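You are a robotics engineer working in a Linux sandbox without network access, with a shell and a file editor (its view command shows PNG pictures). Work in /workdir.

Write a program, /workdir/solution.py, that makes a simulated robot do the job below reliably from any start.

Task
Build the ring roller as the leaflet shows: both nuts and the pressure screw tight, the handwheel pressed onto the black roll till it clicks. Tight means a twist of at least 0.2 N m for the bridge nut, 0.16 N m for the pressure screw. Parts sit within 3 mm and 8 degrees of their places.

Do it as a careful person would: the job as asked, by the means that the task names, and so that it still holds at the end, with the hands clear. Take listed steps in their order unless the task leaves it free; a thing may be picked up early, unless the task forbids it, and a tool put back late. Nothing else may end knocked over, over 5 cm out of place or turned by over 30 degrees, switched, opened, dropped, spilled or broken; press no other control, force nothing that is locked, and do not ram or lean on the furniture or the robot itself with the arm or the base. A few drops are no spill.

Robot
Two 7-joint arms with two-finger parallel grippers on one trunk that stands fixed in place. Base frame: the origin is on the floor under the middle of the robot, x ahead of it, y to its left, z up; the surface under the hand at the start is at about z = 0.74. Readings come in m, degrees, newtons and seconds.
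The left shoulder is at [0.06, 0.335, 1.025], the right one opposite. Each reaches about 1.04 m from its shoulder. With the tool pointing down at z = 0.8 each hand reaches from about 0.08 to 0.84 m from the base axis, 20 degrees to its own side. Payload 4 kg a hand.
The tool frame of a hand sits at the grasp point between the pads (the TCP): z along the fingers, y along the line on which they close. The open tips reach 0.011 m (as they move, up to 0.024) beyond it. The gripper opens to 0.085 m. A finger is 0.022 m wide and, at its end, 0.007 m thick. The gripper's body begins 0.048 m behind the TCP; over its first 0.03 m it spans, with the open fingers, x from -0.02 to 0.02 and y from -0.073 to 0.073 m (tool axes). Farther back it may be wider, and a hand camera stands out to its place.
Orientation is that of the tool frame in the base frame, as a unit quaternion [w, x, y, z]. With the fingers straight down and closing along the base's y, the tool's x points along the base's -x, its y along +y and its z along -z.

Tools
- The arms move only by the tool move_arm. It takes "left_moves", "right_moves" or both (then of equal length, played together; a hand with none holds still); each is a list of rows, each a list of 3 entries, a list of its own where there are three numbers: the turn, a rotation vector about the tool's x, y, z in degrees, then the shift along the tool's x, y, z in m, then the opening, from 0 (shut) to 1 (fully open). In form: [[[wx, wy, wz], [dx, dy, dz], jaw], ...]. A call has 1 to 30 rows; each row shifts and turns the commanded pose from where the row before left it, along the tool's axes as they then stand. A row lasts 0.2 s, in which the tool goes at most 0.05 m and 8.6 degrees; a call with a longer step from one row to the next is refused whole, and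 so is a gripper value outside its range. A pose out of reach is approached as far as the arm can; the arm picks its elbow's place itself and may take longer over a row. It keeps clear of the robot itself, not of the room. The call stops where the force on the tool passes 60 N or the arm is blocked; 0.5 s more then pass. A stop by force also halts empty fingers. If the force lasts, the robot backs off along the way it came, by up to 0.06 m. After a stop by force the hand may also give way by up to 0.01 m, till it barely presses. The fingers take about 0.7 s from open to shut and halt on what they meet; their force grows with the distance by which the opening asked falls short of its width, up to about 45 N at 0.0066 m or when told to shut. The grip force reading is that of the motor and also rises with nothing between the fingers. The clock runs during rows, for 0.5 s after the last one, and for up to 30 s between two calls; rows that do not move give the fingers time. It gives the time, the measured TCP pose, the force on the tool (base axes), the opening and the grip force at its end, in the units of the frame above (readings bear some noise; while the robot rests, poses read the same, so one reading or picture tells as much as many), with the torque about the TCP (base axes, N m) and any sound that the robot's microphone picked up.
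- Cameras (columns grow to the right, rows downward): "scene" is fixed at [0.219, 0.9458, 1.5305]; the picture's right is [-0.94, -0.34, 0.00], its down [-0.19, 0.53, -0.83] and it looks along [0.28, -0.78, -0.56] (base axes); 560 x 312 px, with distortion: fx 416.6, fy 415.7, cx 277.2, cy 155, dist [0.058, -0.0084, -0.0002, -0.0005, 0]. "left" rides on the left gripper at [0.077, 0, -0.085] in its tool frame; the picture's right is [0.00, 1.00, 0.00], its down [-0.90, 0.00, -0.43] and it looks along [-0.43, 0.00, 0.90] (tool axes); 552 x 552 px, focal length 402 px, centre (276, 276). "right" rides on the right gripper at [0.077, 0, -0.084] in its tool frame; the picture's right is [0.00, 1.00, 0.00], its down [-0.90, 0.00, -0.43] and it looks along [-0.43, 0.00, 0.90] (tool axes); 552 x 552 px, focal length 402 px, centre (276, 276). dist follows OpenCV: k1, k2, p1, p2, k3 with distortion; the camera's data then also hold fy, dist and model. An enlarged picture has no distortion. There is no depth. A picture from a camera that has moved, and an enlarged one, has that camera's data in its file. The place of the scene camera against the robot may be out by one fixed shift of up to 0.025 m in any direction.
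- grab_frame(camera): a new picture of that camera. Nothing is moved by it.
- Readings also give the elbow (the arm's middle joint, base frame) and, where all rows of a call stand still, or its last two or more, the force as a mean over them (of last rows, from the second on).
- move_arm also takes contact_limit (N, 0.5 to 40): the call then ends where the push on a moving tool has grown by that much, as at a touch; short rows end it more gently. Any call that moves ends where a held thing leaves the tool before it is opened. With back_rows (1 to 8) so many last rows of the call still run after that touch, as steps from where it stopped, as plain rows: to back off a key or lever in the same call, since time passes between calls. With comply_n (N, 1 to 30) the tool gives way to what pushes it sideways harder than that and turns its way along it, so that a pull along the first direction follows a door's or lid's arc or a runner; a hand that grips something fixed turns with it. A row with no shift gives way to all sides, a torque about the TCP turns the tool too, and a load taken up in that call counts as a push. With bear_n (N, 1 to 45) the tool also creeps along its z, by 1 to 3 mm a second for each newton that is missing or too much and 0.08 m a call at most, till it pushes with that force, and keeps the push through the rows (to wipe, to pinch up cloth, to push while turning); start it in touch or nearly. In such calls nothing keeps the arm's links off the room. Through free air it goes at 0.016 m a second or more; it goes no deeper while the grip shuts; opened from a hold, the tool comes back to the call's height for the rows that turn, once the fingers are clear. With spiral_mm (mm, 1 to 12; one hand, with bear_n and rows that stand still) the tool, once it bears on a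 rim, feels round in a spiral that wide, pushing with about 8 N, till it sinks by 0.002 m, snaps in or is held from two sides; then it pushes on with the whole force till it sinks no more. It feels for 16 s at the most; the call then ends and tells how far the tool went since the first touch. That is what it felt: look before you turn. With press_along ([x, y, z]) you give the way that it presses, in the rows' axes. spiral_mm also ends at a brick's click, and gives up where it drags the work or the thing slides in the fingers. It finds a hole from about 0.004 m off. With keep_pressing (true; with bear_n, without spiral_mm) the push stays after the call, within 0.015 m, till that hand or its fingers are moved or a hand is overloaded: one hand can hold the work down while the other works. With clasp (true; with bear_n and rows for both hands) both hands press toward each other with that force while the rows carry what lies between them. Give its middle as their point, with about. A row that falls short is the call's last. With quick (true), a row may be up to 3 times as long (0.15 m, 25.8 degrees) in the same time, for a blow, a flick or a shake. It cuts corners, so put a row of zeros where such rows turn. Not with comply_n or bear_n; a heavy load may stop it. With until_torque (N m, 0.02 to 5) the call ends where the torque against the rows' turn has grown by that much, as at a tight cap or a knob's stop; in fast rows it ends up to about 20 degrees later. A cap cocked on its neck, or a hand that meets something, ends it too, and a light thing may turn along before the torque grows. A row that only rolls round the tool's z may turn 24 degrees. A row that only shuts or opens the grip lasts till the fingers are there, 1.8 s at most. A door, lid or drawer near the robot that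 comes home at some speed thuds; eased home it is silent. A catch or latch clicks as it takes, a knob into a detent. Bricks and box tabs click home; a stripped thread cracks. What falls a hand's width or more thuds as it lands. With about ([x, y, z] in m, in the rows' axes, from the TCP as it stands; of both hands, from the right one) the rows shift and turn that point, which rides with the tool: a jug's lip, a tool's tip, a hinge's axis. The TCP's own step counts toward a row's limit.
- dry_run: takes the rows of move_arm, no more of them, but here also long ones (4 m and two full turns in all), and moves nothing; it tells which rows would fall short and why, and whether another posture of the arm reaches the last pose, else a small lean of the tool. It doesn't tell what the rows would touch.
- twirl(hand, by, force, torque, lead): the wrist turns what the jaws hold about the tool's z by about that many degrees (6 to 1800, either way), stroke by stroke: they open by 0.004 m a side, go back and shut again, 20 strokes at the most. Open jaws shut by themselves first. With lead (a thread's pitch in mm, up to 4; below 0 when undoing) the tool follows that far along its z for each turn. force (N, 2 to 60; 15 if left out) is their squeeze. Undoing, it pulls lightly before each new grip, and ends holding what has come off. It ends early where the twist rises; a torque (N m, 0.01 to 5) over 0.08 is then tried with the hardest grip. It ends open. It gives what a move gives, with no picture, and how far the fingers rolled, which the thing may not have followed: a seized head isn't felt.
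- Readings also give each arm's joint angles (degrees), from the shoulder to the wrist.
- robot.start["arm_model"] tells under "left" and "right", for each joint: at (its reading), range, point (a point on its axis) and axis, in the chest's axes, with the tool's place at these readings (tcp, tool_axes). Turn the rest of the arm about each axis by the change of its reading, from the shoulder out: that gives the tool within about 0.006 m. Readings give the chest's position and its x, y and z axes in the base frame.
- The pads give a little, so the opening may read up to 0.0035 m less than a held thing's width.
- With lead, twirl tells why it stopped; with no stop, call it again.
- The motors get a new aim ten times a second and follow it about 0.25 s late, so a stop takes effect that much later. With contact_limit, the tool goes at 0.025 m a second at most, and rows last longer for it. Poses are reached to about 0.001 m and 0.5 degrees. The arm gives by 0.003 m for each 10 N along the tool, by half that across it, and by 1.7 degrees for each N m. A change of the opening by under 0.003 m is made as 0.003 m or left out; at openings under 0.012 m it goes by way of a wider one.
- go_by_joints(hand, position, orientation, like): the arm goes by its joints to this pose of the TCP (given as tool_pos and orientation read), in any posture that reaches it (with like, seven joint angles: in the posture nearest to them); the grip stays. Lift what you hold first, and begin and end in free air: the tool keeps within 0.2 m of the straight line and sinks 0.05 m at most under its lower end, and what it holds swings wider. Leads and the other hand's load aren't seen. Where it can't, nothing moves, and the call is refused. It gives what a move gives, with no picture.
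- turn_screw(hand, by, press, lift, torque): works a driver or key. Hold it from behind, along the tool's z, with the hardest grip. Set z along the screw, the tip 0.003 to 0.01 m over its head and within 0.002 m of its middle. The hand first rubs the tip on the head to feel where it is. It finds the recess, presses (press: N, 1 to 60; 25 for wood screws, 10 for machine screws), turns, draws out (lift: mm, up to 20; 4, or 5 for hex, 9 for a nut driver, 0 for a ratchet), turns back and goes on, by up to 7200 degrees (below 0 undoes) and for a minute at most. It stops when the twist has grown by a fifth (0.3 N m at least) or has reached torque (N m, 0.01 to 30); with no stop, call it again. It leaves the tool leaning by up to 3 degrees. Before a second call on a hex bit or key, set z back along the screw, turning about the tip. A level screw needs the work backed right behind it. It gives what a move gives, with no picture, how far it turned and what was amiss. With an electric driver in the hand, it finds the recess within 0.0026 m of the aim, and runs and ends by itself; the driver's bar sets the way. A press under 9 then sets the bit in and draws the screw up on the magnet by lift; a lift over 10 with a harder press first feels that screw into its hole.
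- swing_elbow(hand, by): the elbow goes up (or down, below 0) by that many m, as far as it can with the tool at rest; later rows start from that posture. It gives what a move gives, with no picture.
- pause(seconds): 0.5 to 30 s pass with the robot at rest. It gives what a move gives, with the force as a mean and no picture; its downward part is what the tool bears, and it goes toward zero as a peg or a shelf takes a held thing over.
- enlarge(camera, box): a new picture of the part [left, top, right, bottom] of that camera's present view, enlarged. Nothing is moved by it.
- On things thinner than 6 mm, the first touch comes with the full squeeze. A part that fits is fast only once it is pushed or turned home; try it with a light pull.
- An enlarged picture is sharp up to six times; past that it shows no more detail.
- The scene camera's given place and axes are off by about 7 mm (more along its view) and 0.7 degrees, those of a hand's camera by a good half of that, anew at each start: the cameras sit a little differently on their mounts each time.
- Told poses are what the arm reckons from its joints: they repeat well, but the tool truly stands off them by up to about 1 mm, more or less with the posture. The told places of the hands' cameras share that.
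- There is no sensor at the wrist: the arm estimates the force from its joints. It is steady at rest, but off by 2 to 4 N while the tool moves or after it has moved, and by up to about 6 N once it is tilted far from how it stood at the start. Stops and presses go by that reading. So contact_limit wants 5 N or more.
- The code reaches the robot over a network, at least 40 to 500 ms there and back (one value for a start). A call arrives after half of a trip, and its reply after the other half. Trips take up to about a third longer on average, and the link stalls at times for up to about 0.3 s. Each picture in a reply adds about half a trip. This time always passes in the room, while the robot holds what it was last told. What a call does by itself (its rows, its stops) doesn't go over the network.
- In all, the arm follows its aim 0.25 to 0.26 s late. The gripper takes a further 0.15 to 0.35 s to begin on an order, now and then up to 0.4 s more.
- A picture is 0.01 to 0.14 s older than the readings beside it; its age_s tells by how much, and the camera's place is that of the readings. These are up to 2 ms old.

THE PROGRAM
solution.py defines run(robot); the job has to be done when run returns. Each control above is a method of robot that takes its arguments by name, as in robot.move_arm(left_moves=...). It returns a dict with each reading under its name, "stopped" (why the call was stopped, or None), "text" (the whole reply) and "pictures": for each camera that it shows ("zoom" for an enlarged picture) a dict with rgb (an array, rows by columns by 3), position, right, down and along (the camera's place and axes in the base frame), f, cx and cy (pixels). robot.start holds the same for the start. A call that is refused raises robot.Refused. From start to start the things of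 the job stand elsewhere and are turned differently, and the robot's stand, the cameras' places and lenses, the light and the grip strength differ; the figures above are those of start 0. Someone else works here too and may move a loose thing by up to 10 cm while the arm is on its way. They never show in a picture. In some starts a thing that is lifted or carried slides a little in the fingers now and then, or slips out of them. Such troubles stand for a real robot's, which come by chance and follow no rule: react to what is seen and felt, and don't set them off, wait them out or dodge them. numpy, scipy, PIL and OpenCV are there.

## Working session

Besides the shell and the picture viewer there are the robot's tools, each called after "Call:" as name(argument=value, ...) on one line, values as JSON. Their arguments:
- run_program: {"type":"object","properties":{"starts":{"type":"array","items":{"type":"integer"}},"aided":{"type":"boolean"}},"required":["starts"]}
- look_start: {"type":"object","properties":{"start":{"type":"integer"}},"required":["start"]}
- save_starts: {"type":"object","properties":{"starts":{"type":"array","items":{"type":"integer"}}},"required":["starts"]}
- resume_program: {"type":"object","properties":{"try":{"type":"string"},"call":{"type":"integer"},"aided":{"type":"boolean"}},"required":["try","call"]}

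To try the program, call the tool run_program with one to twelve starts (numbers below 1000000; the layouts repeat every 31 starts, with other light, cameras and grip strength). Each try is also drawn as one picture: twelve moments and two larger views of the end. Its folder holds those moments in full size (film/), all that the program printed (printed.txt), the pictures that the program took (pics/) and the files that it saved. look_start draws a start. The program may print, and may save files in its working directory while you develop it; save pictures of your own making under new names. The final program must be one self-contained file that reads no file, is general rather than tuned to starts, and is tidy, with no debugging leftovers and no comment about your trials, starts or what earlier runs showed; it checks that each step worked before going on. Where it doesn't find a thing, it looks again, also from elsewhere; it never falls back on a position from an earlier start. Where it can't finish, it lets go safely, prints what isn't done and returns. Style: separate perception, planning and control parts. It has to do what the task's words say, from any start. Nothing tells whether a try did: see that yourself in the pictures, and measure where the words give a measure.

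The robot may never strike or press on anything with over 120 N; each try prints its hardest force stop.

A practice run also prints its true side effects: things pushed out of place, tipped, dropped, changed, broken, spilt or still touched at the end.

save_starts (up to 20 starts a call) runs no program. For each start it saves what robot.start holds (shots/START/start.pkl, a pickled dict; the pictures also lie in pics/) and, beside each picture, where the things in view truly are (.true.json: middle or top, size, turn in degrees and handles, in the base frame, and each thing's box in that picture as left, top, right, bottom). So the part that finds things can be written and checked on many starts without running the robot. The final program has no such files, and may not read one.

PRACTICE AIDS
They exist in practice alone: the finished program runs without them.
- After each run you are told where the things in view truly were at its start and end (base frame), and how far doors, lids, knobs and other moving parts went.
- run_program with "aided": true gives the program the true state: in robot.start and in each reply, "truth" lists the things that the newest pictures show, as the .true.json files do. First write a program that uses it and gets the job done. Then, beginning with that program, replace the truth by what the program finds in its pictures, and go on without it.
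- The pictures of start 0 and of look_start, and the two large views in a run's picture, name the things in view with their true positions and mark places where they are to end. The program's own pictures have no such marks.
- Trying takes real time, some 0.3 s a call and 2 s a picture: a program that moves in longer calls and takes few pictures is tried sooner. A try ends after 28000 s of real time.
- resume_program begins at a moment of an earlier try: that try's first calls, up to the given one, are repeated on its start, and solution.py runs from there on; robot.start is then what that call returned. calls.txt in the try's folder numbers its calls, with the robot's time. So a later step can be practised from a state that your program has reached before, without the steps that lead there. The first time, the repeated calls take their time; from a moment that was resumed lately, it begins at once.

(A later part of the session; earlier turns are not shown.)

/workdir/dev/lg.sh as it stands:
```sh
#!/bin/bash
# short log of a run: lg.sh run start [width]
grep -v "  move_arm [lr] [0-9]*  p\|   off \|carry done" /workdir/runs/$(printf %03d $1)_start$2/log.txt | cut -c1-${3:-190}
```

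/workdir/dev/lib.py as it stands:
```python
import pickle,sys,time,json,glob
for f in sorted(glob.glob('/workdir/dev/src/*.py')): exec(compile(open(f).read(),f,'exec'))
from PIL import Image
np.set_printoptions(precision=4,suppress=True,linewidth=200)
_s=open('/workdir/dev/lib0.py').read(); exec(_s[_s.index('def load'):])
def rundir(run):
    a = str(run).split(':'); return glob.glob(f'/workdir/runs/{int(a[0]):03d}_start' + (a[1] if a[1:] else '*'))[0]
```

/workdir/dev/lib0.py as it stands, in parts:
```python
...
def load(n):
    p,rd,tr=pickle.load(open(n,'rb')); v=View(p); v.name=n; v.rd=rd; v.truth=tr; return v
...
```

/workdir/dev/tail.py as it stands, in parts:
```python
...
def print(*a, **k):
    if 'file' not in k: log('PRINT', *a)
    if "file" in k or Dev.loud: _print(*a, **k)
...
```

```bash
cd /workdir && dev/lg.sh 15 2 230 | head -90; tail -12 runs/015_start5/log.txt | cut -c1-250
```

```text
[9 23s] calibrate mount [ 0.28  0.13 -0.51] [  5.83   5.   -10.13] frame [563.87 -62.64 754.96] z [ 0.    0.46 57.3 ] yaw -83.97 (0.4s)
[11 26s] find_leaflet v11 0.95 [-34.94 181.34 -10.  ] z[-0.  0.  1.] x[1.   0.04 0.  ] (0.2s)
[14 27s] recognise v14 0.24 bearing block [-112.63 -122.5    18.28] z[-0.85  0.44  0.28] x[-0.34 -0.87  0.36] | truth pressure yoke d[-10.25 -34.56  12.02] tilt 74/0 (1.7s)
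[15 27s] recognise v15 0.76 bearing block [  30.27 -119.4     1.15] z[ 0. -0.  1.] x[-0.3  -0.96  0.  ] | truth bearing block d[-0.69 -2.28  6.11] tilt 0/0 (0.4s)
[16 27s] recognise v16 0.81 bearing block [ 51.74 120.79   0.17] z[0. 0. 1.] x[-0.59  0.81 -0.  ] | truth bearing block d[-0.58 -0.41  5.13] tilt 0/0 (0.5s)
[17 27s] recognise v17 0.75 screw stand [194.69 -94.14  -0.57] z[0. 0. 1.] x[-1. -0.  0.] | truth idler roll d[-154.31  -17.13   -6.6 ] tilt 0/90 (0.3s)
[18 27s] recognise v18 0.46 idler roll [274.12  61.04  24.13] z[ 0. -1.  0.] x[-0. -0. -1.] | truth idler roll d[ 0.35 -0.83  5.09] tilt 90/90 (1.5s)
[19 27s] recognise v19 0.44 idler roll [193.98  60.74  24.94] z[ 0. -1. -0.] x[-0.  0. -1.] | truth idler roll d[-0.36 -0.17  5.9 ] tilt 90/90 (1.8s)
[22 36s] recognise v22 0.77 yoke [-150.65 -104.39   -1.88] z[ 0. -0.  1.] x[-0.37 -0.93 -0.  ] | truth pressure yoke d[ 0.24 -3.78  3.08] tilt 0/0 (0.2s)
[23 36s] recognise v23 0.76 bearing block [-347.17 -165.84    0.36] z[-0. -0.  1.] x[-0.87 -0.49 -0.  ] | truth bearing block d[-1.51 -3.8   5.32] tilt 0/0 (0.4s)
[24 36s] recognise v24 0.83 bearing block [-226.8   123.03   -0.26] z[-0.  0.  1.] x[-0.75  0.66 -0.  ] | truth bearing block d[-0.6  -1.18  4.7 ] tilt 0/0 (0.3s)
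[25 36s] recognise v25 0.75 bearing block [-277.49    3.64    0.4 ] z[-0.  0.  1.] x[-0.9  -0.45 -0.  ] | truth bearing block d[-0.64 -2.3   5.36] tilt 0/0 (0.3s)
[26 36s] recognise v26 0.70 bearing block [-229.43   18.82    0.13] z[0. 0. 1.] x[-0.78 -0.63  0.  ] | truth bearing block d[-0.5  -1.51  5.09] tilt 0/0 (0.4s)
[27 36s] recognise v27 0.79 bridge plate [-247.13 -108.21    0.93] z[ 0. -0.  1.] x[-1.    0.09  0.  ] | truth bridge plate d[-0.69 -3.23  5.64] tilt 0/0 (0.2s)
[28 36s] recognise v28 0.00  (0.7s)
[29 36s] recognise v29 0.00  (0.7s)
[33 45s] recognise v33 0.64 bridge nut [-387.21  -53.05    0.18] z[-0.05 -0.08  0.99] x[0.1  0.99 0.09] | truth bridge nut d[-0.52 -3.65  5.08] tilt 6/0 (0.2s)
[34 45s] recognise v34 0.69 bridge nut [-397.21   45.03   -2.05] z[-0. -0.  1.] x[0.1  0.99 0.  ] | truth bridge nut d[-1.05 -2.9   2.91] tilt 0/0 (0.5s)
[37 52s] recognise v37 0.54 drive roll [354.98  58.09  24.17] z[ 0. -1.  0.] x[-0. -0. -1.] | truth drive roll d[-2.04 -1.52  5.13] tilt 90/90 (1.8s)
[38 52s] recognise v38 0.56 pressure screw [232.06 114.97   4.94] z[ 0.68  0.73 -0.  ] x[ 0. -0. -1.] | truth pressure screw d[-2.61 -0.42  1.9 ] tilt 90/92 (1.1s)
[41 59s] recognise v41 0.78 handwheel [ 367.46 -104.36   27.54] z[-0.  1. -0.] x[-0. -0. -1.] | truth handwheel d[-1.42  0.6   3.5 ] tilt 90/90 (0.1s)
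[41 59s] LEG bearing block left cost 3.7 w 19 from [-226.8   123.03   -0.26] z[-0.  0.  1.] x[-0.75  0.66 -0.  ] to back middle block tilts 10 10
[46 71s]     swing_elbow l 0 {'by': 0.25} p [0.539, 0.0115, 0.988] F [1.2, 1.6, -1.1] T [-0.28, 0.18, -0.03] w 0.0851 q [ 13  30 -24  83   5  53  55]  {'left hand out of reach, approached as far as the arm can': 'row 1'}
[50 79s]     swing_elbow l 0 {'by': 0.25} p [0.4621, -0.0609, 0.9738] F [0.7, -0.2, -1.1] T [-0.03, -0.03, 0.14] w 0.0851 q [57 27 -5 97 47 48 89]  {'left hand out of reach, approached as far as the arm can': 'row 1'}
[53 83s] PRINT back middle block: the left camera did not get a good look at the frame
[53 83s] LEG bearing block left cost 3.7 w 19 from [-226.8   123.03   -0.26] z[-0.  0.  1.] x[-0.75  0.66 -0.  ] to back middle block tilts 10 10
[60 95s]     swing_elbow l 0 {'by': 0.25} p [0.4378, -0.1214, 0.9517] F [-0.5, 1.2, -2.7] T [-0.25, -0.13, -0.05] w 0.0851 q [ 78  45  21  69  23  71 -71]  {'left hand out of reach, approached as far as the arm can': 'row 1'}
[69 115s]     swing_elbow l 0 {'by': 0.25} p [0.5498, 0.0736, 0.9506] F [-1.6, -0.9, -1.0] T [0.07, -0.26, 0.09] w 0.0851 q [  5  34  -5  90 -40  57  73]  {'left hand out of reach, approached as far as the arm can': 'row 1'}
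[76 127s] calibrate mount [-0.34  0.19 -0.03] [-5.42  2.43  5.86] frame [566.14 -58.45 749.23] z [ 0.12 -0.14 57.3 ] yaw -84.32 (0.5s)
[77 130s]     swing_elbow l 0 {'by': 0.25} p [0.3881, -0.0456, 0.9132] F [-0.5, -0.6, -1.7] T [-0.02, -0.27, 0.05] w 0.0851 q [ 92  34  21 118  73  41 -78]  {'left hand out of reach, approached as far as the arm can': 'row 1'}
[79 134s] recognise v79 0.81 bearing block [-228.88  123.78   -4.55] z[ 0. -0.  1.] x[-0.75  0.67  0.  ] | truth bearing block d[-0.06  0.97  0.41] tilt 0/0 (0.4s)
[79 134s] locate v79 0.81 bearing block moved [ 0.53  2.15 -4.29] 0.4d | truth bearing block d[-0.06  0.97  0.41] tilt 0/0 (0.5s)
[80 138s]     move_arm l 7 {'contact_limit': 9} p [0.6605, 0.1745, 0.7815] F [-0.3, 0.2, 0.1] T [-0.13, -0.02, 0.11] w 0.0352 q [ 24  55  11  70   1  52 -73]  
[84 145s] locate_in_hand v84 0.79 tool-d [-1.21 -0.05  0.25] [ 0.13  0.07 -0.07] (0.0s)
[84 145s] locate_host v84 0.15 frame d [-0.11  1.13  0.03] [-0.02 -0.02 -0.14] (0.1s)
[84 145s] PRINT back middle block: the frame can't be made out
[86 149s] locate_in_hand v86 0.81 tool-d [ 0.26 -0.5  -0.48] [0.15 0.06 0.11] (0.0s)
[88 152s]     move_arm l 4 {'contact_limit': 5} p [0.4275, -0.0472, 0.7851] F [-0.7, 0.4, 0.4] T [-0.13, -0.07, 0.02] w 0.0189 q [ 52  44   3  96  10  35 -65]  
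[89 154s] LEG bearing block left cost 3.7 w 19 from [  30.27 -119.4     1.15] z[ 0. -0.  1.] x[-0.3  -0.96  0.  ] to back middle block tilts 10 10
[91 156s] recognise v91 0.84 bearing block [  26.93 -118.22   -4.3 ] z[-0. -0.  1.] x[-0.3  -0.95 -0.  ] | truth bearing block d[0.13 1.17 0.66] tilt 0/0 (0.5s)
[91 156s] locate v91 0.84 bearing block moved [ 0.82  3.45 -5.45] 0.4d | truth bearing block d[0.13 1.17 0.66] tilt 0/0 (0.5s)
[91 156s] PRINT back middle block: the bearing block lies differently
[91 156s] LEG bearing block left cost 3.7 w 19 from [ -30.   -130.62    0.  ] z[-0. -0.  1.] x[ 0.  1. -0.] to back middle block tilts 10 10
[93 159s] locate v93 0.83 bearing block moved [-0.01 -0.25 -4.96] 0.3d | truth bearing block d[-0.2   1.23  0.  ] tilt 0/0 (0.1s)
[94 162s]     move_arm l 7 {'contact_limit': 9} p [0.4267, -0.0469, 0.7832] F [-1.6, 0.3, -0.8] T [-0.1, -0.24, 0.08] w 0.0352 q [ 53  44   3  96  10  35 -65]  
[98 169s] locate_in_hand v98 0.82 tool-d [-0.21 -0.38 -0.37] [-0.11  0.15  0.4 ] (0.0s)
[98 169s] locate_host v98 0.21 frame d [ 0.17  1.87 -0.12] [-0.1   0.08 -0.07] (0.1s)
[98 169s] PRINT back middle block: the frame can't be made out
[100 173s] locate_in_hand v100 0.80 tool-d [-0.19 -0.25 -0.1 ] [-0.01  0.01 -0.25] (0.1s)
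[102 175s]     move_arm l 4 {'contact_limit': 5} p [0.4277, -0.0473, 0.7869] F [-0.3, 0.8, -0.4] T [-0.09, -0.02, 0.13] w 0.0189 q [ 52  44   2  96  12  36 -66]  
[103 177s] LEG bearing block left cost 3.7 w 19 from [ -30.   -130.62    0.  ] z[-0. -0.  1.] x[ 0.  1. -0.] to back middle block tilts 10 10
[105 179s] recognise v105 0.83 bearing block [ -29.73 -129.69   -4.39] z[-0. -0.  1.] x[-0.  1.  0.] | truth bearing block d[-0.23  1.31  0.57] tilt 0/0 (0.4s)
[105 179s] locate v105 0.83 bearing block moved [ 0.95 -0.18 -4.39] 0.0d | truth bearing block d[-0.23  1.31  0.57] tilt 0/0 (0.5s)
[106 183s]     move_arm l 7 {'contact_limit': 9} p [0.4284, -0.0471, 0.7829] F [1.6, -0.7, 2.7] T [0.07, 0.14, 0.01] w 0.0352 q [ 52  44   2  96  11  36 -65]  
[110 189s] locate_in_hand v110 0.83 tool-d [-0.99  0.97  1.3 ] [-0.04 -0.04 -0.1 ] (0.0s)
[110 189s] locate_host v110 0.21 frame d [-0.42  1.67 -0.67] [0.1  0.03 0.07] (0.1s)
[110 189s] PRINT back middle block: the frame can't be made out
[112 193s] locate_in_hand v112 0.78 tool-d [ 0.7  -1.21 -0.5 ] [0.04 0.23 0.13] (0.1s)
[114 196s]     move_arm l 4 {'contact_limit': 5} p [0.4274, -0.0472, 0.7869] F [-0.7, 1.1, -1.6] T [-0.12, -0.06, 0.1] w 0.0189 q [ 52  44   2  96  12  36 -66]  
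[115 198s] PRINT back middle block gave up
[115 198s] LEG bearing block right cost 3.7 w 19 from [-347.17 -165.84    0.36] z[-0. -0.  1.] x[-0.87 -0.49 -0.  ] to front middle block tilts 10 10
[118 210s] recognise v118 0.78 bearing block [-348.87 -163.05    0.32] z[0. 0. 1.] x[-0.87 -0.49  0.  ] | truth bearing block d[ 1.1  -1.82  5.28] tilt 0/0 (0.3s)
[118 210s] locate v118 0.78 bearing block moved [ 2.6   1.99 -0.04] 0.0d | truth bearing block d[ 1.1  -1.82  5.28] tilt 0/0 (0.4s)
[119 214s]     move_arm r 7 {'contact_limit': 9} p [0.3667, 0.2641, 0.7863] F [0.0, -0.6, 0.0] T [0.07, -0.02, 0.03] w 0.0352 q [ 44  66 -39  56  30  62  51]  
[122 219s]     swing_elbow r 0 {'by': 0.25} p [0.3677, 0.2637, 0.8118] F [0.1, 0.0, -1.1] T [0.03, 0.07, 0.02] w 0.0189 q [ 59  58   1  56 -12  62  72]  {'right hand out of reach, approached as far as the arm can': 'row 1'}
[124 222s] locate_in_hand v124 0.82 tool-d [ 0.64  0.8  -0.51] [ 0.34 -0.03 -0.34] (0.0s)
[124 222s] locate_host v124 0.75 frame d [-1.52  2.61  0.31] [-0.04  0.34  0.02] (0.1s)
[126 227s]     move_arm r 15 {'contact_limit': 7} p [0.5362, -0.068, 0.8387] F [0.3, -0.9, 1.7] T [0.15, -0.04, 0.03] w 0.0189 q [ 27  41   7  88 -19  50  86]  
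[128 229s] locate_host v128 0.80 frame d [-0.84  2.56  0.51] [-0.02  0.02  0.08] (0.1s)
[128 229s] locate_seated v128 0.40 d [0.04 0.28 1.15] 0.4d (0.0s)
[128 229s] CHECKPOINT 7 calls 128 real 336
[128 229s] LEG drive roll right cost 0.2 w 38 from [354.98  58.09  24.17] z[ 0. -1.  0.] x[-0. -0. -1.] to drive roll tilts 0 0
[130 234s] recognise v130 0.57 drive roll [354.3   58.6   24.45] z[ 0. -1.  0.] x[ 0. -0. -1.] | truth drive roll d[-1.6  -0.78  5.41] tilt 90/90 (0.7s)
[130 234s] locate v130 0.57 drive roll moved [0.44 0.73 0.29] 0.0d | truth drive roll d[-1.6  -0.78  5.42] tilt 90/90 (0.8s)
[131 239s]     move_arm r 7 {'contact_limit': 9} p [0.6599, -0.4086, 0.7939] F [-0.5, -0.3, 0.4] T [0.04, -0.03, 0.0] w 0.0544 q [  7  56  31  70 -29  62  33]  
[135 245s] locate_in_hand v135 0.71 tool-d [ 0.15  0.99 -0.57] [ 0.   -0.03 -0.05] (0.0s)
[135 245s] locate_host v135 0.67 frame d [-1.24  1.96  0.74] [0.19 0.15 0.05] (0.1s)
[137 250s]     move_arm r 13 {'contact_limit': 7} p [0.5668, -0.06, 0.8373] F [-0.4, 0.0, -2.1] T [0.13, 0.04, 0.1] w 0.0376 q [ 46  50  34  76 -29  63  -2]  
[139 252s] locate_host v139 0.72 frame d [-0.96  1.84  0.38] [0.23 0.1  0.06] (0.1s)
[139 252s] locate_seated v139 0.22 d [0.45 0.04 0.01] 0.8d (0.0s)
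[139 252s] PRINT drive roll: the drive roll does not sit right
[139 252s] LEG drive roll left cost 0.4 w 38 from [-1.45  3.33 68.79] z[ 0.01 -1.   -0.  ] x[-0.01  0.   -1.  ] to drive roll tilts 10 0
[140 254s]     swing_elbow r 0 {'by': 0.25} p [0.5666, -0.0602, 0.8989] F [-1.7, -0.4, 0.4] T [0.01, -0.14, 0.02] w 0.0552 q [ 36  43  16  71 -12  67 -14]  {'right hand out of reach, approached as far as the arm can': 'row 1'}
[143 264s] recognise v143 0.17 drive roll [  5.83 -13.43  26.96] z[-0.02  0.94 -0.35] x[-0.04 -0.35 -0.94] | truth roller frame d[ -6.51  -8.78 -34.24] tilt 111/0 (1.0s)
[143 264s] locate v143 0.17 drive roll moved [-15.9   -9.   -41.84] 159.4d | truth roller frame d[ -6.51  -8.78 -34.24] tilt 111/0 (1.1s)
[143 264s] PRINT drive roll: the drive roll is no longer there
[146 268s] recognise v146 0.16 screw stand [ -74.72 -234.39   27.2 ] z[-0.42 -0.85 -0.33] x[ 0.86 -0.25 -0.45] | truth bearing block d[-119.57   38.29   17.83] tilt 109/0 (1.5s)
[147 268s] recognise v147 0.38 screw stand [ -37.95 -239.02   27.94] z[ 0.88 -0.23 -0.42] x[ 0.    0.88 -0.48] | truth bearing block d[-110.58  -14.67   17.46] tilt 115/0 (1.6s)
[156 289s] recognise v156 0.21 screw stand [-228.58 -261.88   -9.13] z[-0. -0.  1.] x[-0.85 -0.52 -0.  ] | truth bridge plate d[-151.56  -37.82    0.83] tilt 0/0 (1.8s)
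[161 298s] recognise v161 0.17 screw stand [-419.23 -255.21  -10.15] z[-0.  0.  1.] x[ 0.01  1.   -0.  ] | truth bridge nut d[-203.94    6.48   -3.19] tilt 0/0 (1.6s)
[25 36s] recognise v25 0.80 bearing block [-226.91   29.04    0.05] z[-0. -0.  1.] x[-1.  0. -0.] | truth bearing block d[ 0.49 -0.17  1.16] tilt 0/0 (0.3s)
[26 36s] recognise v26 0.87 bearing block [-224.88  -33.01    0.45] z[-0. -0.  1.] x[-0.93  0.37 -0.  ] | truth bearing block d[-0.19 -0.3   1.56] tilt 0/0 (0.2s)
[27 42s]     move_arm r 7  p [0.4316, 0.2637, 0.977] F [1.3, 0.6, 0.9] T [-0.08, 0.14, -0.14] w 0.0852 q [ 72  38   9  76  24  39 -22]  
[29 42s] recognise v29 0.68 bridge nut [-404.97  -70.45    0.28] z[ 0. -0.  1.] x[0.08 1.   0.  ] | truth bridge nut d[-0.34  0.09  1.39] tilt 0/0 (0.2s)
[30 42s] recognise v30 0.67 bridge nut [-376.51  108.59   -1.2 ] z[ 0. -0.  1.] x[0.08 1.   0.  ] | truth bridge nut d[ 0.43 -0.53 -0.09] tilt 0/0 (0.5s)
[31 42s] PRINT  f'v{v.n} {r[0]:.2f} ' + (f'{r[1].name} {local(r[2])} {vs_truth(r[1], r[2])}' if r[1] else ''))
                                                                                             ~~~~~~~~^^^^^^^^^^^^
  File "solution.py", line 1895, in vs_truth
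    return f"| truth {t['name']} d{(c - t['centre']) * 1000} tilt {angle_between(pose[:3, 2], Z):.0f}/{t['tilt']}"
                                                                                                       ~^^^^^^^^
KeyError: 'tilt'
```

```bash
cd /workdir && cat dev/lib0.py dev/fitshape.py && python3 - <<'E'
import json,glob
zs=set()
for s in range(31):
    f=glob.glob(f'shots/{s}/pics/*scene*.true.json')[0]
    d=json.load(open(f)); T=d['things'] if isinstance(d,dict) else d
    for t in T:
        if t['name']=='roller frame': zs.add((t['centre'][2],tuple(t.get('foot_top_z',()))))
    if s==0:
        for t in T: print({k:v for k,v in t.items() if k!='box'})
print(zs)
E
```

```text
import pickle,sys,time
for f in ['src/00_head.py','src/20_see.py','shapes0.py']: exec(open('/workdir/dev/'+f).read())
from PIL import Image
np.set_printoptions(precision=4,suppress=True,linewidth=200)
def load(n):
    p,rd,tr=pickle.load(open(n,'rb')); v=View(p); v.name=n; v.rd=rd; v.truth=tr; return v
def overlay(v,items,up=1):
    im=cv2.resize(v.rgb,None,fx=up,fy=up,interpolation=cv2.INTER_CUBIC)
    for sh,po in items:
        _,px,n=v.edges(sh,po)
        for p in px: cv2.circle(im,tuple(np.round(((p+.5)*up-.5)*8).astype(int)),8,(0,255,255),-1,cv2.LINE_AA,3)
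    return im
def sheet(ims,cols,out='/workdir/dev/m1.png',rot=True):
    H=max(i.shape[0] for i in ims);W=max(i.shape[1] for i in ims)
    o=np.zeros((H*((len(ims)+cols-1)//cols),W*cols,3),np.uint8)
    for k,i in enumerate(ims): o[k//cols*H:k//cols*H+i.shape[0],k%cols*W:k%cols*W+i.shape[1]]=i[::-1,::-1] if rot else i
    Image.fromarray(o).save(out)
import json
def true_frame(s):
    th={}
    for c in ['scene','left','right']:
        for t in json.load(open(f'/workdir/shots/{s%31}/pics/000_{c}.true.json'))['things']: th[(t['name'],tuple(t['centre']))]=t
    st=[t for t in th.values() if t['name'] in('screw stand','handwheel','roller frame')]
    off={'screw stand':(0.194,-0.097),'handwheel':(0.370,-0.089),'roller frame':(0,0)}
    t=sorted(st,key=lambda t:t['name']!='roller frame')[0]
    return shift(*t['centre'][:2],.75)@turn(Z,t['yaw'])@shift(*-np.array(off[t['name']]))
def rectify(pic,F,x=(-.9,.9),y=(-.45,.6),z=-.01,res=.0022,grid=.1):
    v=View(pic) if isinstance(pic,dict) else pic
    xs=np.arange(x[0],x[1],res); ys=np.arange(y[1],y[0],-res)
    g=np.stack(list(np.meshgrid(xs,ys))+[np.full((len(ys),len(xs)),z)],-1)
    lo=apply(inverse(v.camera)@F,g); n=lo[...,:2]/np.maximum(lo[...,2:],.01)
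    if isinstance(pic,dict) and 'dist' in pic:
        r2=np.minimum((n**2).sum(-1,keepdims=True),2); n=n*(1+pic['dist'][0]*r2+pic['dist'][1]*r2*r2)
    im=cv2.remap(v.rgb,(n*v.f+v.centre).astype(np.float32),None,cv2.INTER_LINEAR)
    for a in np.arange(np.ceil(x[0]/grid)*grid,x[1],grid):
        c=int(round((a-x[0])/res)); im[::4,min(c,len(xs)-1)]=(0,0,255); cv2.putText(im,f'{a:.2f}',(c,10),0,.33,(255,0,0))
    for a in np.arange(np.ceil(y[0]/grid)*grid,y[1],grid):
        r=int(round((y[1]-a)/res)); im[min(r,len(ys)-1),::4]=(0,0,255); cv2.putText(im,f'{a:.2f}',(0,r),0,.33,(255,0,0))
    return im
exec(open('/workdir/dev/lib0.py').read())
from scipy.spatial import cKDTree
def fit_shape(fn,P,views,poses,fixed=(),reaches=(3,2,1.5,1,0.7,0.5,0.4,0.4),shared=False,pg=(5,0.01)):
    P=dict(P); keys=[k for k in P if k not in fixed]; poses=list(poses); n=len(keys)
    for reach in reaches:
        sh=fn(P); alt=[fn({**P,k:P[k]+0.02}) for k in keys]
        A=[];b=[];W=[]
        for i,(v,po) in enumerate(zip(views,poses)):
            pts,px,nr=v.edges(sh,po); piv=apply(po,sh.middle); sc=v.scale(piv)
            off,cl=v.match(px,nr,max(reach*MM*sc,1.8))
            J=np.zeros((len(pts),n+6*len(views)))
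            eye=apply(inverse(po),v.eye)
            p0,d0=sh.outline(eye); _,ix=cKDTree(p0).query(pts); d0=d0[ix]
            for k,s2 in enumerate(alt):
                p2,d2=s2.outline(eye); dist,ix=cKDTree(p2).query(pts)
                q=p2[ix]; dd=d2[ix]; q=q+dd*np.sum((pts-q)*dd,1)[:,None]
                col=np.sum((v.project(apply(po,q))-px)*nr,1)/sc/0.02/MM
                col[(np.linalg.norm(q-pts,axis=1)>0.06*MM)]=0
                J[:,k]=col*MM
            w=apply(po,pts); lo=apply(inverse(v.camera),w)
            sl=np.c_[nr,-np.sum(nr*lo[:,:2],1)/lo[:,2]]; sl=(sl*v.f/lo[:,2:])@v.camera[:3,:3].T/sc
            j=0 if shared else i
            J[:,n+6*j:n+6*j+6]=np.c_[np.cross(w-piv,sl),sl]
            A.append(J);b.append(off/sc);W.append(cl)
        A=np.vstack(A);b=np.concatenate(b);W=np.concatenate(W);x=np.zeros(A.shape[1])
        reg=np.r_[np.ones(n)/2**2,np.tile(1/np.r_[np.radians(pg[0])*np.ones(3),np.ones(3)*pg[1]]**2,len(views))]
        for sp in(1,.6,.4,.3):
            w=W/(1+((b-A@x)/(sp*reach*MM))**2)**2/(reach*MM)**2
            H=(A.T*w)@A+np.diag(reg); x=np.linalg.solve(H,(A.T*w)@b)
        for k,kk in enumerate(keys): P[kk]+=x[k]
        for i in range(len(views)):
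            j=0 if shared else i
            s=x[n+6*j:n+6*j+6]; piv=apply(poses[i],sh.middle)
            poses[i]=shift(*(piv+s[3:]))@pose_of(rotation_of(s[:3]))@shift(*-piv)@poses[i]
    sd=np.sqrt(np.diag(np.linalg.inv(H)))[:n]
    print(' '.join(f'{k}={P[k]:.2f}({s:.2f})' for k,s in zip(keys,sd)))
    sh=fn(P)
    print('  scores',[round(edge_score(sh,p,[v]),2) for v,p in zip(views,poses)])
    for p in poses: print('  ',p[:3,3],p[:3,2],np.degrees(np.arctan2(p[1,0],p[0,0])).round(2))
    return P,poses
def calib(shape,pose,views,cal=np.eye(4),reaches=(6,4,3,2,1,0.7)):
    for reach in reaches:
        obs=[]
        for v in views:
            v.camera=v.told@cal; pts,px,nr=v.edges(shape,pose); sc=v.scale(pose[:3,3])
            off,cl=v.match(px,nr,max(reach*MM*sc,1.8)); obs.append((v,pts,px+off[:,None]*nr,nr,np.sqrt(cl)/sc/MM))
        def res(x):
            c=cal@small_motion(x[:6]);p=pose@small_motion(x[6:12])
            return np.concatenate([np.sum((v.pixels(apply(inverse(v.told@c@small_motion(x[12+6*i:18+6*i]))@p,pts))-q)*nr,1)*w for i,(v,pts,q,nr,w) in enumerate(obs)]+[x[12:]/np.tile([.001]*3+[.0004]*3,len(views))*0.3]+[x[:6]*20])
        x=least_squares(res,np.zeros(12+6*len(views)),loss='cauchy',f_scale=reach*.4,x_scale=0.001,max_nfev=8).x
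        cal=cal@small_motion(x[:6]);pose=pose@small_motion(x[6:12])
    for v in views: v.camera=v.told@cal
    print('cal',np.degrees(vector_of(cal)),cal[:3,3]*1000,'pose',pose[:3,3],pose[:3,2],'slack',x[12:].reshape(-1,6)*1000)
    return cal,pose
{'name': 'bearing block', 'centre': [0.701, -0.031, 0.76], 'size': [0.03, 0.019, 0.02], 'yaw': 165.0, 'tilt': 0, 'foot_top_z': [0.75, 0.77]}
{'name': 'bearing block', 'centre': [0.482, 0.045, 0.76], 'size': [0.03, 0.019, 0.02], 'yaw': 115.0, 'tilt': 0, 'foot_top_z': [0.75, 0.77]}
{'name': 'bearing block', 'centre': [0.764, 0.094, 0.749], 'size': [0.03, 0.019, 0.02], 'yaw': 109.0, 'tilt': 90, 'foot_top_z': [0.74, 0.759]}
{'name': 'bearing block', 'centre': [0.618, 0.092, 0.76], 'size': [0.03, 0.019, 0.02], 'yaw': 11.0, 'tilt': 0, 'foot_top_z': [0.75, 0.77]}
{'name': 'bearing block', 'centre': [0.687, 0.132, 0.76], 'size': [0.03, 0.019, 0.02], 'yaw': -90.0, 'tilt': 0, 'foot_top_z': [0.75, 0.77]}
{'name': 'bearing block', 'centre': [0.531, 0.065, 0.76], 'size': [0.03, 0.019, 0.02], 'yaw': 121.0, 'tilt': 0, 'foot_top_z': [0.75, 0.77]}
{'name': 'idler roll', 'centre': [0.659, -0.352, 0.774], 'size': [0.038, 0.038, 0.084], 'yaw': -90.0, 'tilt': 90, 'foot_top_z': [0.753, 0.795]}
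{'name': 'idler roll', 'centre': [0.659, -0.432, 0.774], 'size': [0.038, 0.038, 0.084], 'yaw': -90.0, 'tilt': 90, 'foot_top_z': [0.753, 0.795]}
{'name': 'drive roll', 'centre': [0.65, -0.512, 0.774], 'size': [0.038, 0.038, 0.102], 'yaw': -90.0, 'tilt': 90, 'foot_top_z': [0.753, 0.795]}
{'name': 'pressure yoke', 'centre': [0.406, 0.027, 0.76], 'size': [0.03, 0.079, 0.028], 'yaw': -112.0, 'tilt': 9, 'foot_top_z': [0.74, 0.78]}
{'name': 'bridge plate', 'centre': [0.434, 0.167, 0.758], 'size': [0.058, 0.082, 0.016], 'yaw': 93.0, 'tilt': 0, 'foot_top_z': [0.75, 0.766]}
{'name': 'bridge nut', 'centre': [0.575, 0.262, 0.761], 'size': [0.027, 0.027, 0.022], 'yaw': 17.0, 'tilt': 0, 'foot_top_z': [0.75, 0.772]}
{'name': 'bridge nut', 'centre': [0.526, 0.195, 0.761], 'size': [0.027, 0.027, 0.022], 'yaw': -27.0, 'tilt': 0, 'foot_top_z': [0.75, 0.772]}
{'name': 'handwheel', 'centre': [0.51, -0.527, 0.779], 'size': [0.058, 0.058, 0.03], 'yaw': -90.0, 'tilt': 90, 'foot_top_z': [0.749, 0.809]}
{'name': 'screw stand', 'centre': [0.504, -0.351, 0.763], 'size': [0.044, 0.044, 0.026], 'yaw': -90.0, 'tilt': 0, 'foot_top_z': [0.75, 0.776]}
{'name': 'roller frame', 'centre': [0.6, -0.157, 0.813], 'size': [0.19, 0.116, 0.126], 'yaw': -90.0, 'tilt': 0, 'foot_top_z': [0.75, 0.876]}
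{(0.813, (0.75, 0.876))}
```

```bash
cd /workdir && python3 dev/views.py 15:19 123 149 159 175 211 209 && sed -n '189,204p;285,309p' runs/015_start19/log.txt | cut -c1-200
```

```text
[146 256s] LEG bridge nut left cost 0.0 w 27 from [-355.37   33.27   -0.84] z[-0. -0.  1.] x[-0.08  1.    0.  ] to back nut tilts 0 0
[147 263s]     move_arm r 24  p [0.4147, -0.3949, 1.0484] F [0.7, 0.8, -0.9] T [-0.15, 0.14, 0.01] w 0.0739 q [ 0  8 12 98 -1 74  2]  
[148 268s]     move_arm l 18  p [0.5244, 0.3515, 0.8501] F [0.7, -0.6, 0.7] T [0.2, 0.13, 0.11] w 0.0506 q [-13  35 -15  99  12  48  72]  
[149 268s] recognise v149 0.12 bridge nut [-347.04   35.23   35.88] z[-0.49 -0.1  -0.87] x[ 0.84  0.22 -0.5 ] | truth bridge nut d[ 1.02 -3.94 16.03] tilt 150/0 (0.5s)
[149 268s] locate v149 0.20 bridge nut moved [-0.47  3.1  -1.51] 0.0d | truth bridge nut d[-0.11  2.17 -1.67] tilt 0/0 (0.6s)
[149 268s] PRINT back nut: the bridge nut is no longer there
[150 271s]     move_arm l 6  p [0.461, 0.4069, 1.0158] F [0.3, -0.7, 2.3] T [0.42, 0.05, 0.25] w 0.0851 q [-38   8 -19 107 -14  54  86]  
[152 271s] recognise v152 0.64 bridge nut [-357.75   34.46    0.84] z[ 0.03 -0.1   0.99] x[-0.08  0.99  0.11] | truth bridge nut d[0.58 1.09 1.46] tilt 6/0 (0.2s)
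[152 271s] LEG bridge nut left cost 1.1 w 27 from [-357.75   34.46    0.84] z[ 0.03 -0.1   0.99] x[-0.08  0.99  0.11] to back nut tilts 6 0
[153 276s]     move_arm l 16  p [0.5159, 0.352, 0.8515] F [0.7, 0.4, -0.3] T [0.13, 0.12, 0.14] w 0.0506 q [  6  30  12 108  -8  37 -43]  
[154 276s] locate v154 0.66 bridge nut moved [-2.17 -0.56 -0.33] 6.2d | truth bridge nut d[-0.43  0.79  1.2 ] tilt 0/0 (0.1s)
[155 280s]     move_arm l 7 {'contact_limit': 9} p [0.5238, 0.3531, 0.7818] F [0.5, -0.1, 0.5] T [0.34, 0.12, 0.14] w 0.0432 q [  3  41  10 102 -10  38 -40]  
[156 282s]     move_arm l 1  p [0.5237, 0.3531, 0.7817] F [0.5, -0.1, 0.7] T [0.34, 0.14, 0.1] w 0.0262 q [  3  41  10 102 -10  38 -40]  
[157 283s]     move_arm l 2  p [0.5242, 0.353, 0.8073] F [-0.7, 1.2, -0.1] T [-0.09, -0.02, 0.02] w 0.0262 q [  4  38  10 102 -10  41 -41]  
[157 283s]         off [-0.1  -0.13  0.26] 0.09d
[158 288s]     move_arm l 23  p [0.4947, 0.0178, 0.9175] F [-0.1, 0.9, 1.8] T [0.15, -0.05, 0.08] w 0.0262 q [ 20  40 -28  78  19  67  45]  
[197 706s] LEG pressure screw right cost 22.4 w 34 from [98.75 89.94  2.42] z[ 0.96 -0.07  0.26] x[ 0.26 -0.   -0.97] to stand tilts 15 60
[198 712s]     move_arm l 20  p [0.2922, 0.6063, 1.0495] F [-0.1, -0.1, 0.9] T [0.18, -0.06, 0.03] w 0.0448 q [-28   8  26  98  -4  75   4]  
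[199 715s]     move_arm r 13  p [0.5325, -0.1768, 0.8486] F [0.8, -0.3, -1.0] T [0.12, 0.07, 0.09] w 0.0499 q [ -2  37 -16  98  -7  41  75]  
[200 715s] recognise v200 0.50 pressure screw [96.63 89.29  4.43] z[ 0.96 -0.07  0.26] x[ 0.26 -0.03 -0.97] | truth pressure screw d[-0.02 -1.18  0.49] tilt 75/75 (0.3s)
[200 715s] locate v200 0.51 pressure screw moved [-0.48  1.94  0.75] 0.4d | truth pressure screw d[-0.08 -1.41 -0.77] tilt 75/75 (0.4s)
[201 719s]     move_arm r 7 {'contact_limit': 9} p [0.5357, -0.1578, 0.7839] F [0.3, -0.5, -0.4] T [0.08, 0.09, 0.22] w 0.0499 q [  1  44 -16 100  -6  31  74]  
[202 721s]     move_arm r 1  p [0.5357, -0.1578, 0.784] F [0.3, -0.4, -0.4] T [0.08, 0.08, 0.22] w 0.0339 q [  1  44 -16 100  -6  31  74]  
[203 722s]     move_arm r 2  p [0.5357, -0.1577, 0.8092] F [1.4, -1.3, -3.5] T [0.13, 0.31, -0.05] w 0.0339 q [  1  41 -16 100  -6  35  73]  
[203 722s]         off [ 0.07 -0.01  0.28] 0.12d
[204 727s]     move_arm r 25  p [0.3563, -0.2021, 0.8483] F [1.1, -1.8, -1.3] T [0.32, 0.13, 0.22] w 0.0339 q [-14  48   8 118 -52  73  -9]  
[205 727s] locate_in_hand v205 0.73 tool-d [ 0.3  0.  -0.6] [ 0.04 -0.37 -0.06] (0.0s)
[205 727s] locate_host v205 0.95 screw stand d [-0.66 -0.65 -1.47] [0.11 0.01 0.01] (0.0s)
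[206 728s]     move_arm r 1  p [0.3569, -0.2015, 0.8412] F [1.1, -0.8, -1.4] T [0.18, 0.13, 0.24] w 0.0339 q [-14  48   7 118 -53  72  -9]  
[206 728s]         off [-0.26  0.1  -0.22] 0.39d
[207 730s]     move_arm r 7 {'contact_limit': 7} p [0.3566, -0.2011, 0.8178] F [2.5, -0.2, 2.2] T [0.02, 0.17, 0.35] w 0.0339 q [-14  52   8 118 -54  70  -6]  
[207 730s]         off [-0.64 -0.23  0.88] 0.34d
[208 732s]     move_arm r 3  p [0.3561, -0.2018, 0.8559] F [1.3, -1.5, -1.6] T [0.52, 0.23, -0.08] w 0.0509 q [-14  46   8 118 -52  73 -10]  
[209 732s] locate_host v209 0.86 screw stand d [-1.05 -0.67 -1.29] [ 0.14 -0.04 -0.  ] (0.0s)
[209 732s] locate_seated v209 0.82 d [ 0.19 -0.53  1.12] 0.2d (0.0s)
[209 732s] carry done (47.4s)
[209 732s] LEG pressure screw right cost 1.9 w 34 from [195.97 -94.64   7.  ] z[-0.  0.  1.] x[-0.94 -0.35  0.  ] to pressure screw tilts 0 0
[210 738s]     move_arm r 25  p [0.3535, -0.1876, 0.8933] F [0.6, 0.6, -1.4] T [-0.17, 0.07, -0.08] w 0.0509 q [  8  17 -21 121   8  44  72]  
[211 738s] recognise v211 0.21 pressure screw [217.2  -75.45   3.86] z[-0.31 -0.33  0.89] x[-0.23 -0.88 -0.41] | truth pressure screw d[  8.5  -14.    -5.13] tilt 27/0 (0.5s)
[211 738s] locate v211 0.28 pressure screw moved [-0.83  0.71  1.41] 0.1d | truth pressure screw d[-0.99 -0.27  2.59] tilt 0/0 (0.6s)
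[211 738s] PRINT pressure screw: the pressure screw is no longer there
```

View /workdir/dev/m1.png

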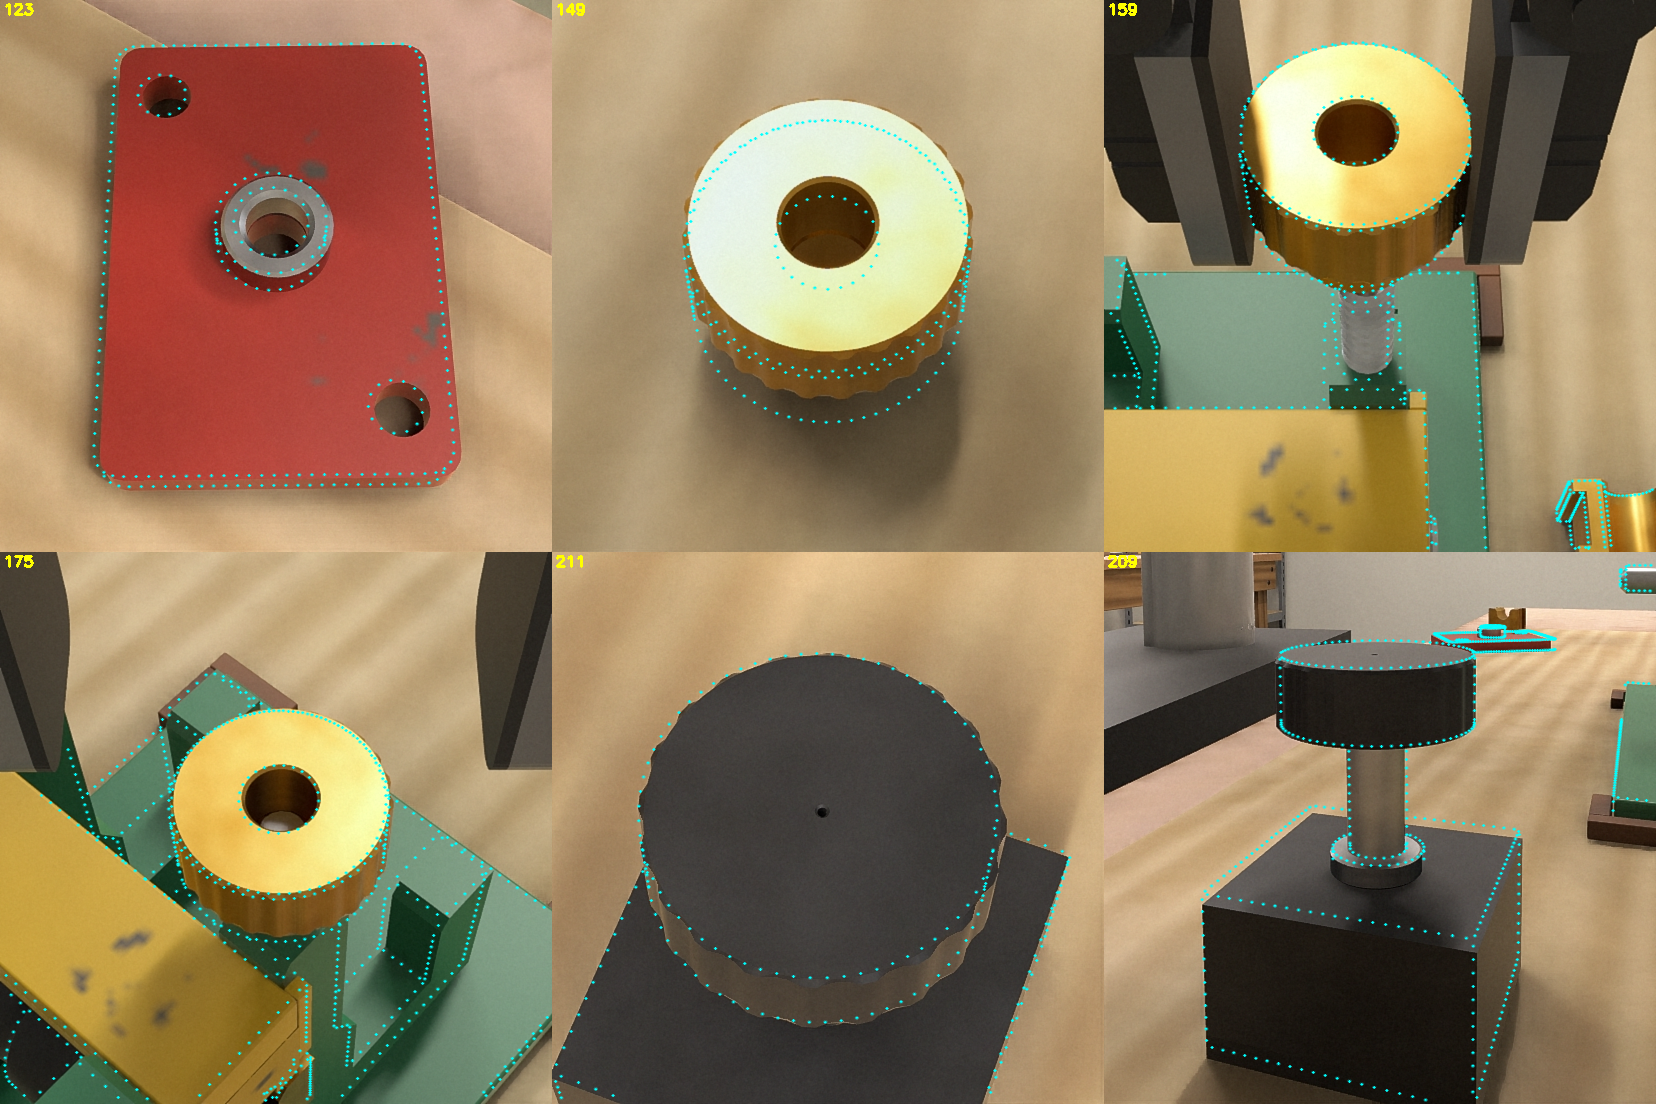

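```bash
cd /workdir && grep -n "PRINT\|LEG" runs/015_start2/log.txt | cut -c1-150 | sed -n '20,60p'; grep -n -B6 "slipped" runs/015_start2/log.txt | cut -c1-330 | head -30
```

```text
344:[413 727s] LEG yoke left cost 0.0 w 24 from [-153.6  -103.56   -1.39] z[ 0.07 -0.03  1.  ] x[-0.38 -0.93 -0.01] to yoke tilts 4 0
356:[421 748s] PRINT yoke: the frame can't be made out
432:[530 930s] LEG yoke left cost 0.0 w 24 from [-117.7  -129.01   -1.17] z[0. 0. 1.] x[-1.   -0.01  0.  ] to yoke tilts 0 0
436:[532 936s] PRINT yoke: the yoke lies differently
486:[615 1073s] LEG yoke left cost 0.0 w 24 from [-120.53 -125.89   -5.74] z[0. 0. 1.] x[-1. -0.  0.] to yoke tilts 0 0
494:[621 1086s] PRINT yoke: the yoke slipped out of the fingers
542:[702 1230s] LEG yoke left cost 0.0 w 24 from [-119.2  -124.85   -5.97] z[0. 0. 1.] x[-1.   -0.03  0.  ] to yoke tilts 0 0
552:[709 1244s] PRINT yoke: the frame can't be made out
560:[714 1251s] PRINT yoke gave up
615:[801 1402s] LEG bridge plate right cost 2.5 w 58 from [-247.13 -108.21    0.93] z[ 0. -0.  1.] x[-1.    0.09  0.  ] to bridge plate tilts 0 0
621:[806 1416s] PRINT bridge plate: the fingers did not shut on the bridge plate as planned
672:[890 1567s] LEG bridge plate right cost 2.5 w 58 from [-248.3  -107.42    0.97] z[-0. -0.  1.] x[-1.    0.09  0.  ] to bridge plate tilts 0 0
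678:[895 1580s] PRINT bridge plate: the fingers did not shut on the bridge plate as planned
747:[1000 1775s] LEG bridge plate right cost 2.5 w 58 from [-246.97 -107.04    0.82] z[ 0. -0.  1.] x[-0.99  0.1   0.  ] to bridge plate tilts 0 0
753:[1005 1790s] PRINT bridge plate: the fingers did not shut on the bridge plate as planned
827:[1115 1994s] LEG bridge plate right cost 2.5 w 58 from [-247.71 -107.21    1.14] z[-0. -0.  1.] x[-0.99  0.11  0.  ] to bridge plate tilts 0 0
833:[1120 2008s] PRINT bridge plate: the fingers did not shut on the bridge plate as planned
893:[1216 2175s] LEG bridge plate right cost 2.5 w 58 from [-248.04 -105.97    1.12] z[-0. -0.  1.] x[-0.99  0.15  0.  ] to bridge plate tilts 0 0
899:[1221 2189s] PRINT bridge plate: the fingers did not shut on the bridge plate as planned
900:[1221 2189s] PRINT bridge plate gave up
965:[1320 2348s] LEG bridge nut left cost 1.0 w 27 from [-400.63   46.32   -5.2 ] z[-0. -0.  1.] x[0.1  0.99 0.  ] to back nut tilts 0 0
969:[1322 2354s] PRINT back nut: the bridge nut is no longer there
1033:[1423 2521s] LEG bridge nut left cost 1.6 w 27 from [-392.71  -55.99   -3.81] z[0. 0. 1.] x[ 0.11  0.99 -0.  ] to back nut tilts 0 0
1081:[1447 2747s] PRINT back nut: the bridge nut does not sit right
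1136:[1535 2918s] LEG bridge nut right cost 0.0 w 27 from [-21.61  32.74 107.93] z[-0.01 -0.01  1.  ] x[-0.   -1.   -0.01] to back nut tilts 1 0
1140:[1537 2924s] PRINT back nut: the bridge nut is no longer there
1196:[1626 3075s] LEG bridge nut left cost 1.0 w 27 from [-400.51   45.3    -4.79] z[0. 0. 1.] x[ 0.1   0.99 -0.  ] to back nut tilts 0 0
1200:[1628 3080s] PRINT back nut: the bridge nut is no longer there
1264:[1729 3245s] LEG bridge nut left cost 2.0 w 27 from [-399.18   41.89   -6.07] z[0. 0. 1.] x[ 0.11  0.99 -0.  ] to back nut tilts 0 0
1268:[1731 3250s] PRINT back nut: the bridge nut is no longer there
1269:[1731 3250s] PRINT back nut gave up
1326:[1819 3402s] LEG bridge nut left cost 1.0 w 27 from [-400.05   43.58   -4.05] z[ 0. -0.  1.] x[0.1  0.99 0.  ] to front nut tilts 0 0
1330:[1821 3408s] PRINT front nut: the bridge nut is no longer there
1384:[1904 3566s] LEG bridge nut left cost 3.2 w 27 from [-400.7    49.25   -5.49] z[-0.01 -0.15  0.99] x[-0.43 -0.89 -0.14] to front nut tilts 9 0
1387:[1906 3570s] PRINT front nut: the bridge nut lies differently
1450:[2003 3752s] LEG bridge nut left cost 1.0 w 27 from [-401.05   45.87   -4.19] z[ 0. -0.  1.] x[-0.43 -0.9   0.  ] to front nut tilts 0 0
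1497:[2026 3976s] PRINT front nut: the bridge nut does not sit right
1555:[2120 4135s] LEG bridge nut left cost 0.0 w 27 from [ 16.23 -24.83 107.7 ] z[0. 0. 1.] x[-0.94  0.34 -0.  ] to front nut tilts 0 0
1564:[2126 4150s] PRINT front nut: the left arm fell short: stopped in row 5 (left hand): the arm was blocked; the commanded pose is now the measured 
1566:[2127 4152s] PRINT  if not self._reach(hand, [goal], opening):
290-[330 598s]     move_arm l 20  p [0.4443, 0.0752, 0.86] F [-1.6, 1.5, -1.7] T [-0.14, -0.23, 0.01] w 0.0504 q [ 22  34 -18  98  14  50  60]  
291-[331 598s] recognise v331 0.79 yoke [-154.91 -103.67   -5.3 ] z[ 0. -0.  1.] x[-0.37 -0.93  0.  ] | truth pressure yoke d[ 0.51  0.53 -0.34] tilt 0/0 (0.2s)
292-[331 598s] locate v331 0.79 yoke moved [ 0.27  4.31 -3.42] 0.2d | truth pressure yoke d[ 0.51  0.53 -0.34] tilt 0/0 (0.2s)
293-[332 602s]     move_arm l 7 {'contact_limit': 9} p [0.4445, 0.0802, 0.7874] F [-1.2, 2.4, -0.7] T [-0.1, -0.15, 0.03] w 0.0403 q [ 23  41 -16 103  17  38  58]  
294-[333 603s]     move_arm l 1  p [0.4447, 0.0803, 0.7877] F [0.0, 2.3, -0.3] T [-0.09, 0.0, 0.01] w 0.024 q [ 23  41 -16 103  17  38  58]  
295-[334 604s]     move_arm l 2  p [0.4444, 0.0797, 0.8128] F [0.9, 0.5, -3.2] T [0.02, 0.04, 0.08] w 0.0 q [ 22  39 -17 102  16  42  59] stopped in row 2 (left hand): the held thing left the tool; the commanded pose is now the measured one {'stopped in row 2 (left hand)': 'the held thing left the tool; the commanded pose is now
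296:[334 604s] PRINT yoke: the yoke slipped out of the fingers
--
488-[617 1079s] locate v617 0.81 yoke moved [-0.08 -0.33  0.09] 0.1d | truth pressure yoke d[-0.06  0.68 -0.7 ] tilt 0/0 (0.1s)
489-[618 1083s]     move_arm l 7 {'contact_limit': 9} p [0.426, 0.0439, 0.787] F [0.7, 0.8, -1.4] T [0.01, 0.13, 0.1] w 0.0403 q [ 37  40  -1 102   2  38 -46]  
490-[619 1085s]     move_arm l 1  p [0.4258, 0.044, 0.7869] F [-0.1, 0.5, -0.4] T [-0.03, 0.01, 0.06] w 0.024 q [ 37  40  -1 102   2  38 -46]  
491-[620 1086s]     move_arm l 2  p [0.4263, 0.044, 0.8126] F [-1.4, -0.1, -1.7] T [-0.01, -0.32, -0.14] w 0.024 q [ 37  38  -1 101   2  41 -46]  
492-[620 1086s]         off [-0.2  0.4  0.3] 0.22d
493-[621 1086s]     move_arm l 11  p [0.4258, 0.0444, 0.8261] F [0.2, 1.7, -1.5] T [-0.03, -0.05, 0.0] w 0.0 q [ 37  36  -1 100   1  43 -45] stopped in row 1 (left hand): the held thing left the tool; the commanded pose is now the measured one {'stopped in row 1 (left hand)': 'the held thing left the tool; the commanded pose is 
494:[621 1086s] PRINT yoke: the yoke slipped out of the fingers
--
1568-  File "solution.py", line 1546, in _reach
1569-    reply = hand.follow(path, [hand.opening] * wait + [opening] * (len(path) - wait))
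1570-  File "solution.py", line 1468, in follow
1571-    self.check_load(reply)
1572-    ~~~~~~~~~~~~~~~^^^^^^^
1573-  File "solution.py", line 1475, in check_load
1574:    raise Setback(f"the {self.load.kind.name} slipped out of the fingers")
1575:<run_path>.Setback: the bridge nut slipped out of the fingers
```

```bash
cd /workdir && ls runs/015_start2 | grep -v "^v0\|^v1" | head -20; python3 dev/views.py 15:2 43 45 48 52 84 128
```

```text
calls.txt
ck_7.pkl
film
film.png
log.txt
pics
printed.txt
solution.py
v2001.pkl
v2003.pkl
v2005.pkl
v2010.pkl
v2013.pkl
v2016.pkl
v2018.pkl
v2020.pkl
v2022.pkl
v2024.pkl
v2026.pkl
v2028.pklTraceback (most recent call last):
  File "/workdir/dev/views.py", line 27, in <module>
    v = vload(a[0], n)
  File "/workdir/dev/views.py", line 9, in vload
    d = pickle.load(open(f, 'rb'))
                    ~~~~^^^^^^^^^
FileNotFoundError: [Errno 2] No such file or directory: '/workdir/runs/015_start2/v0052.pkl'
```

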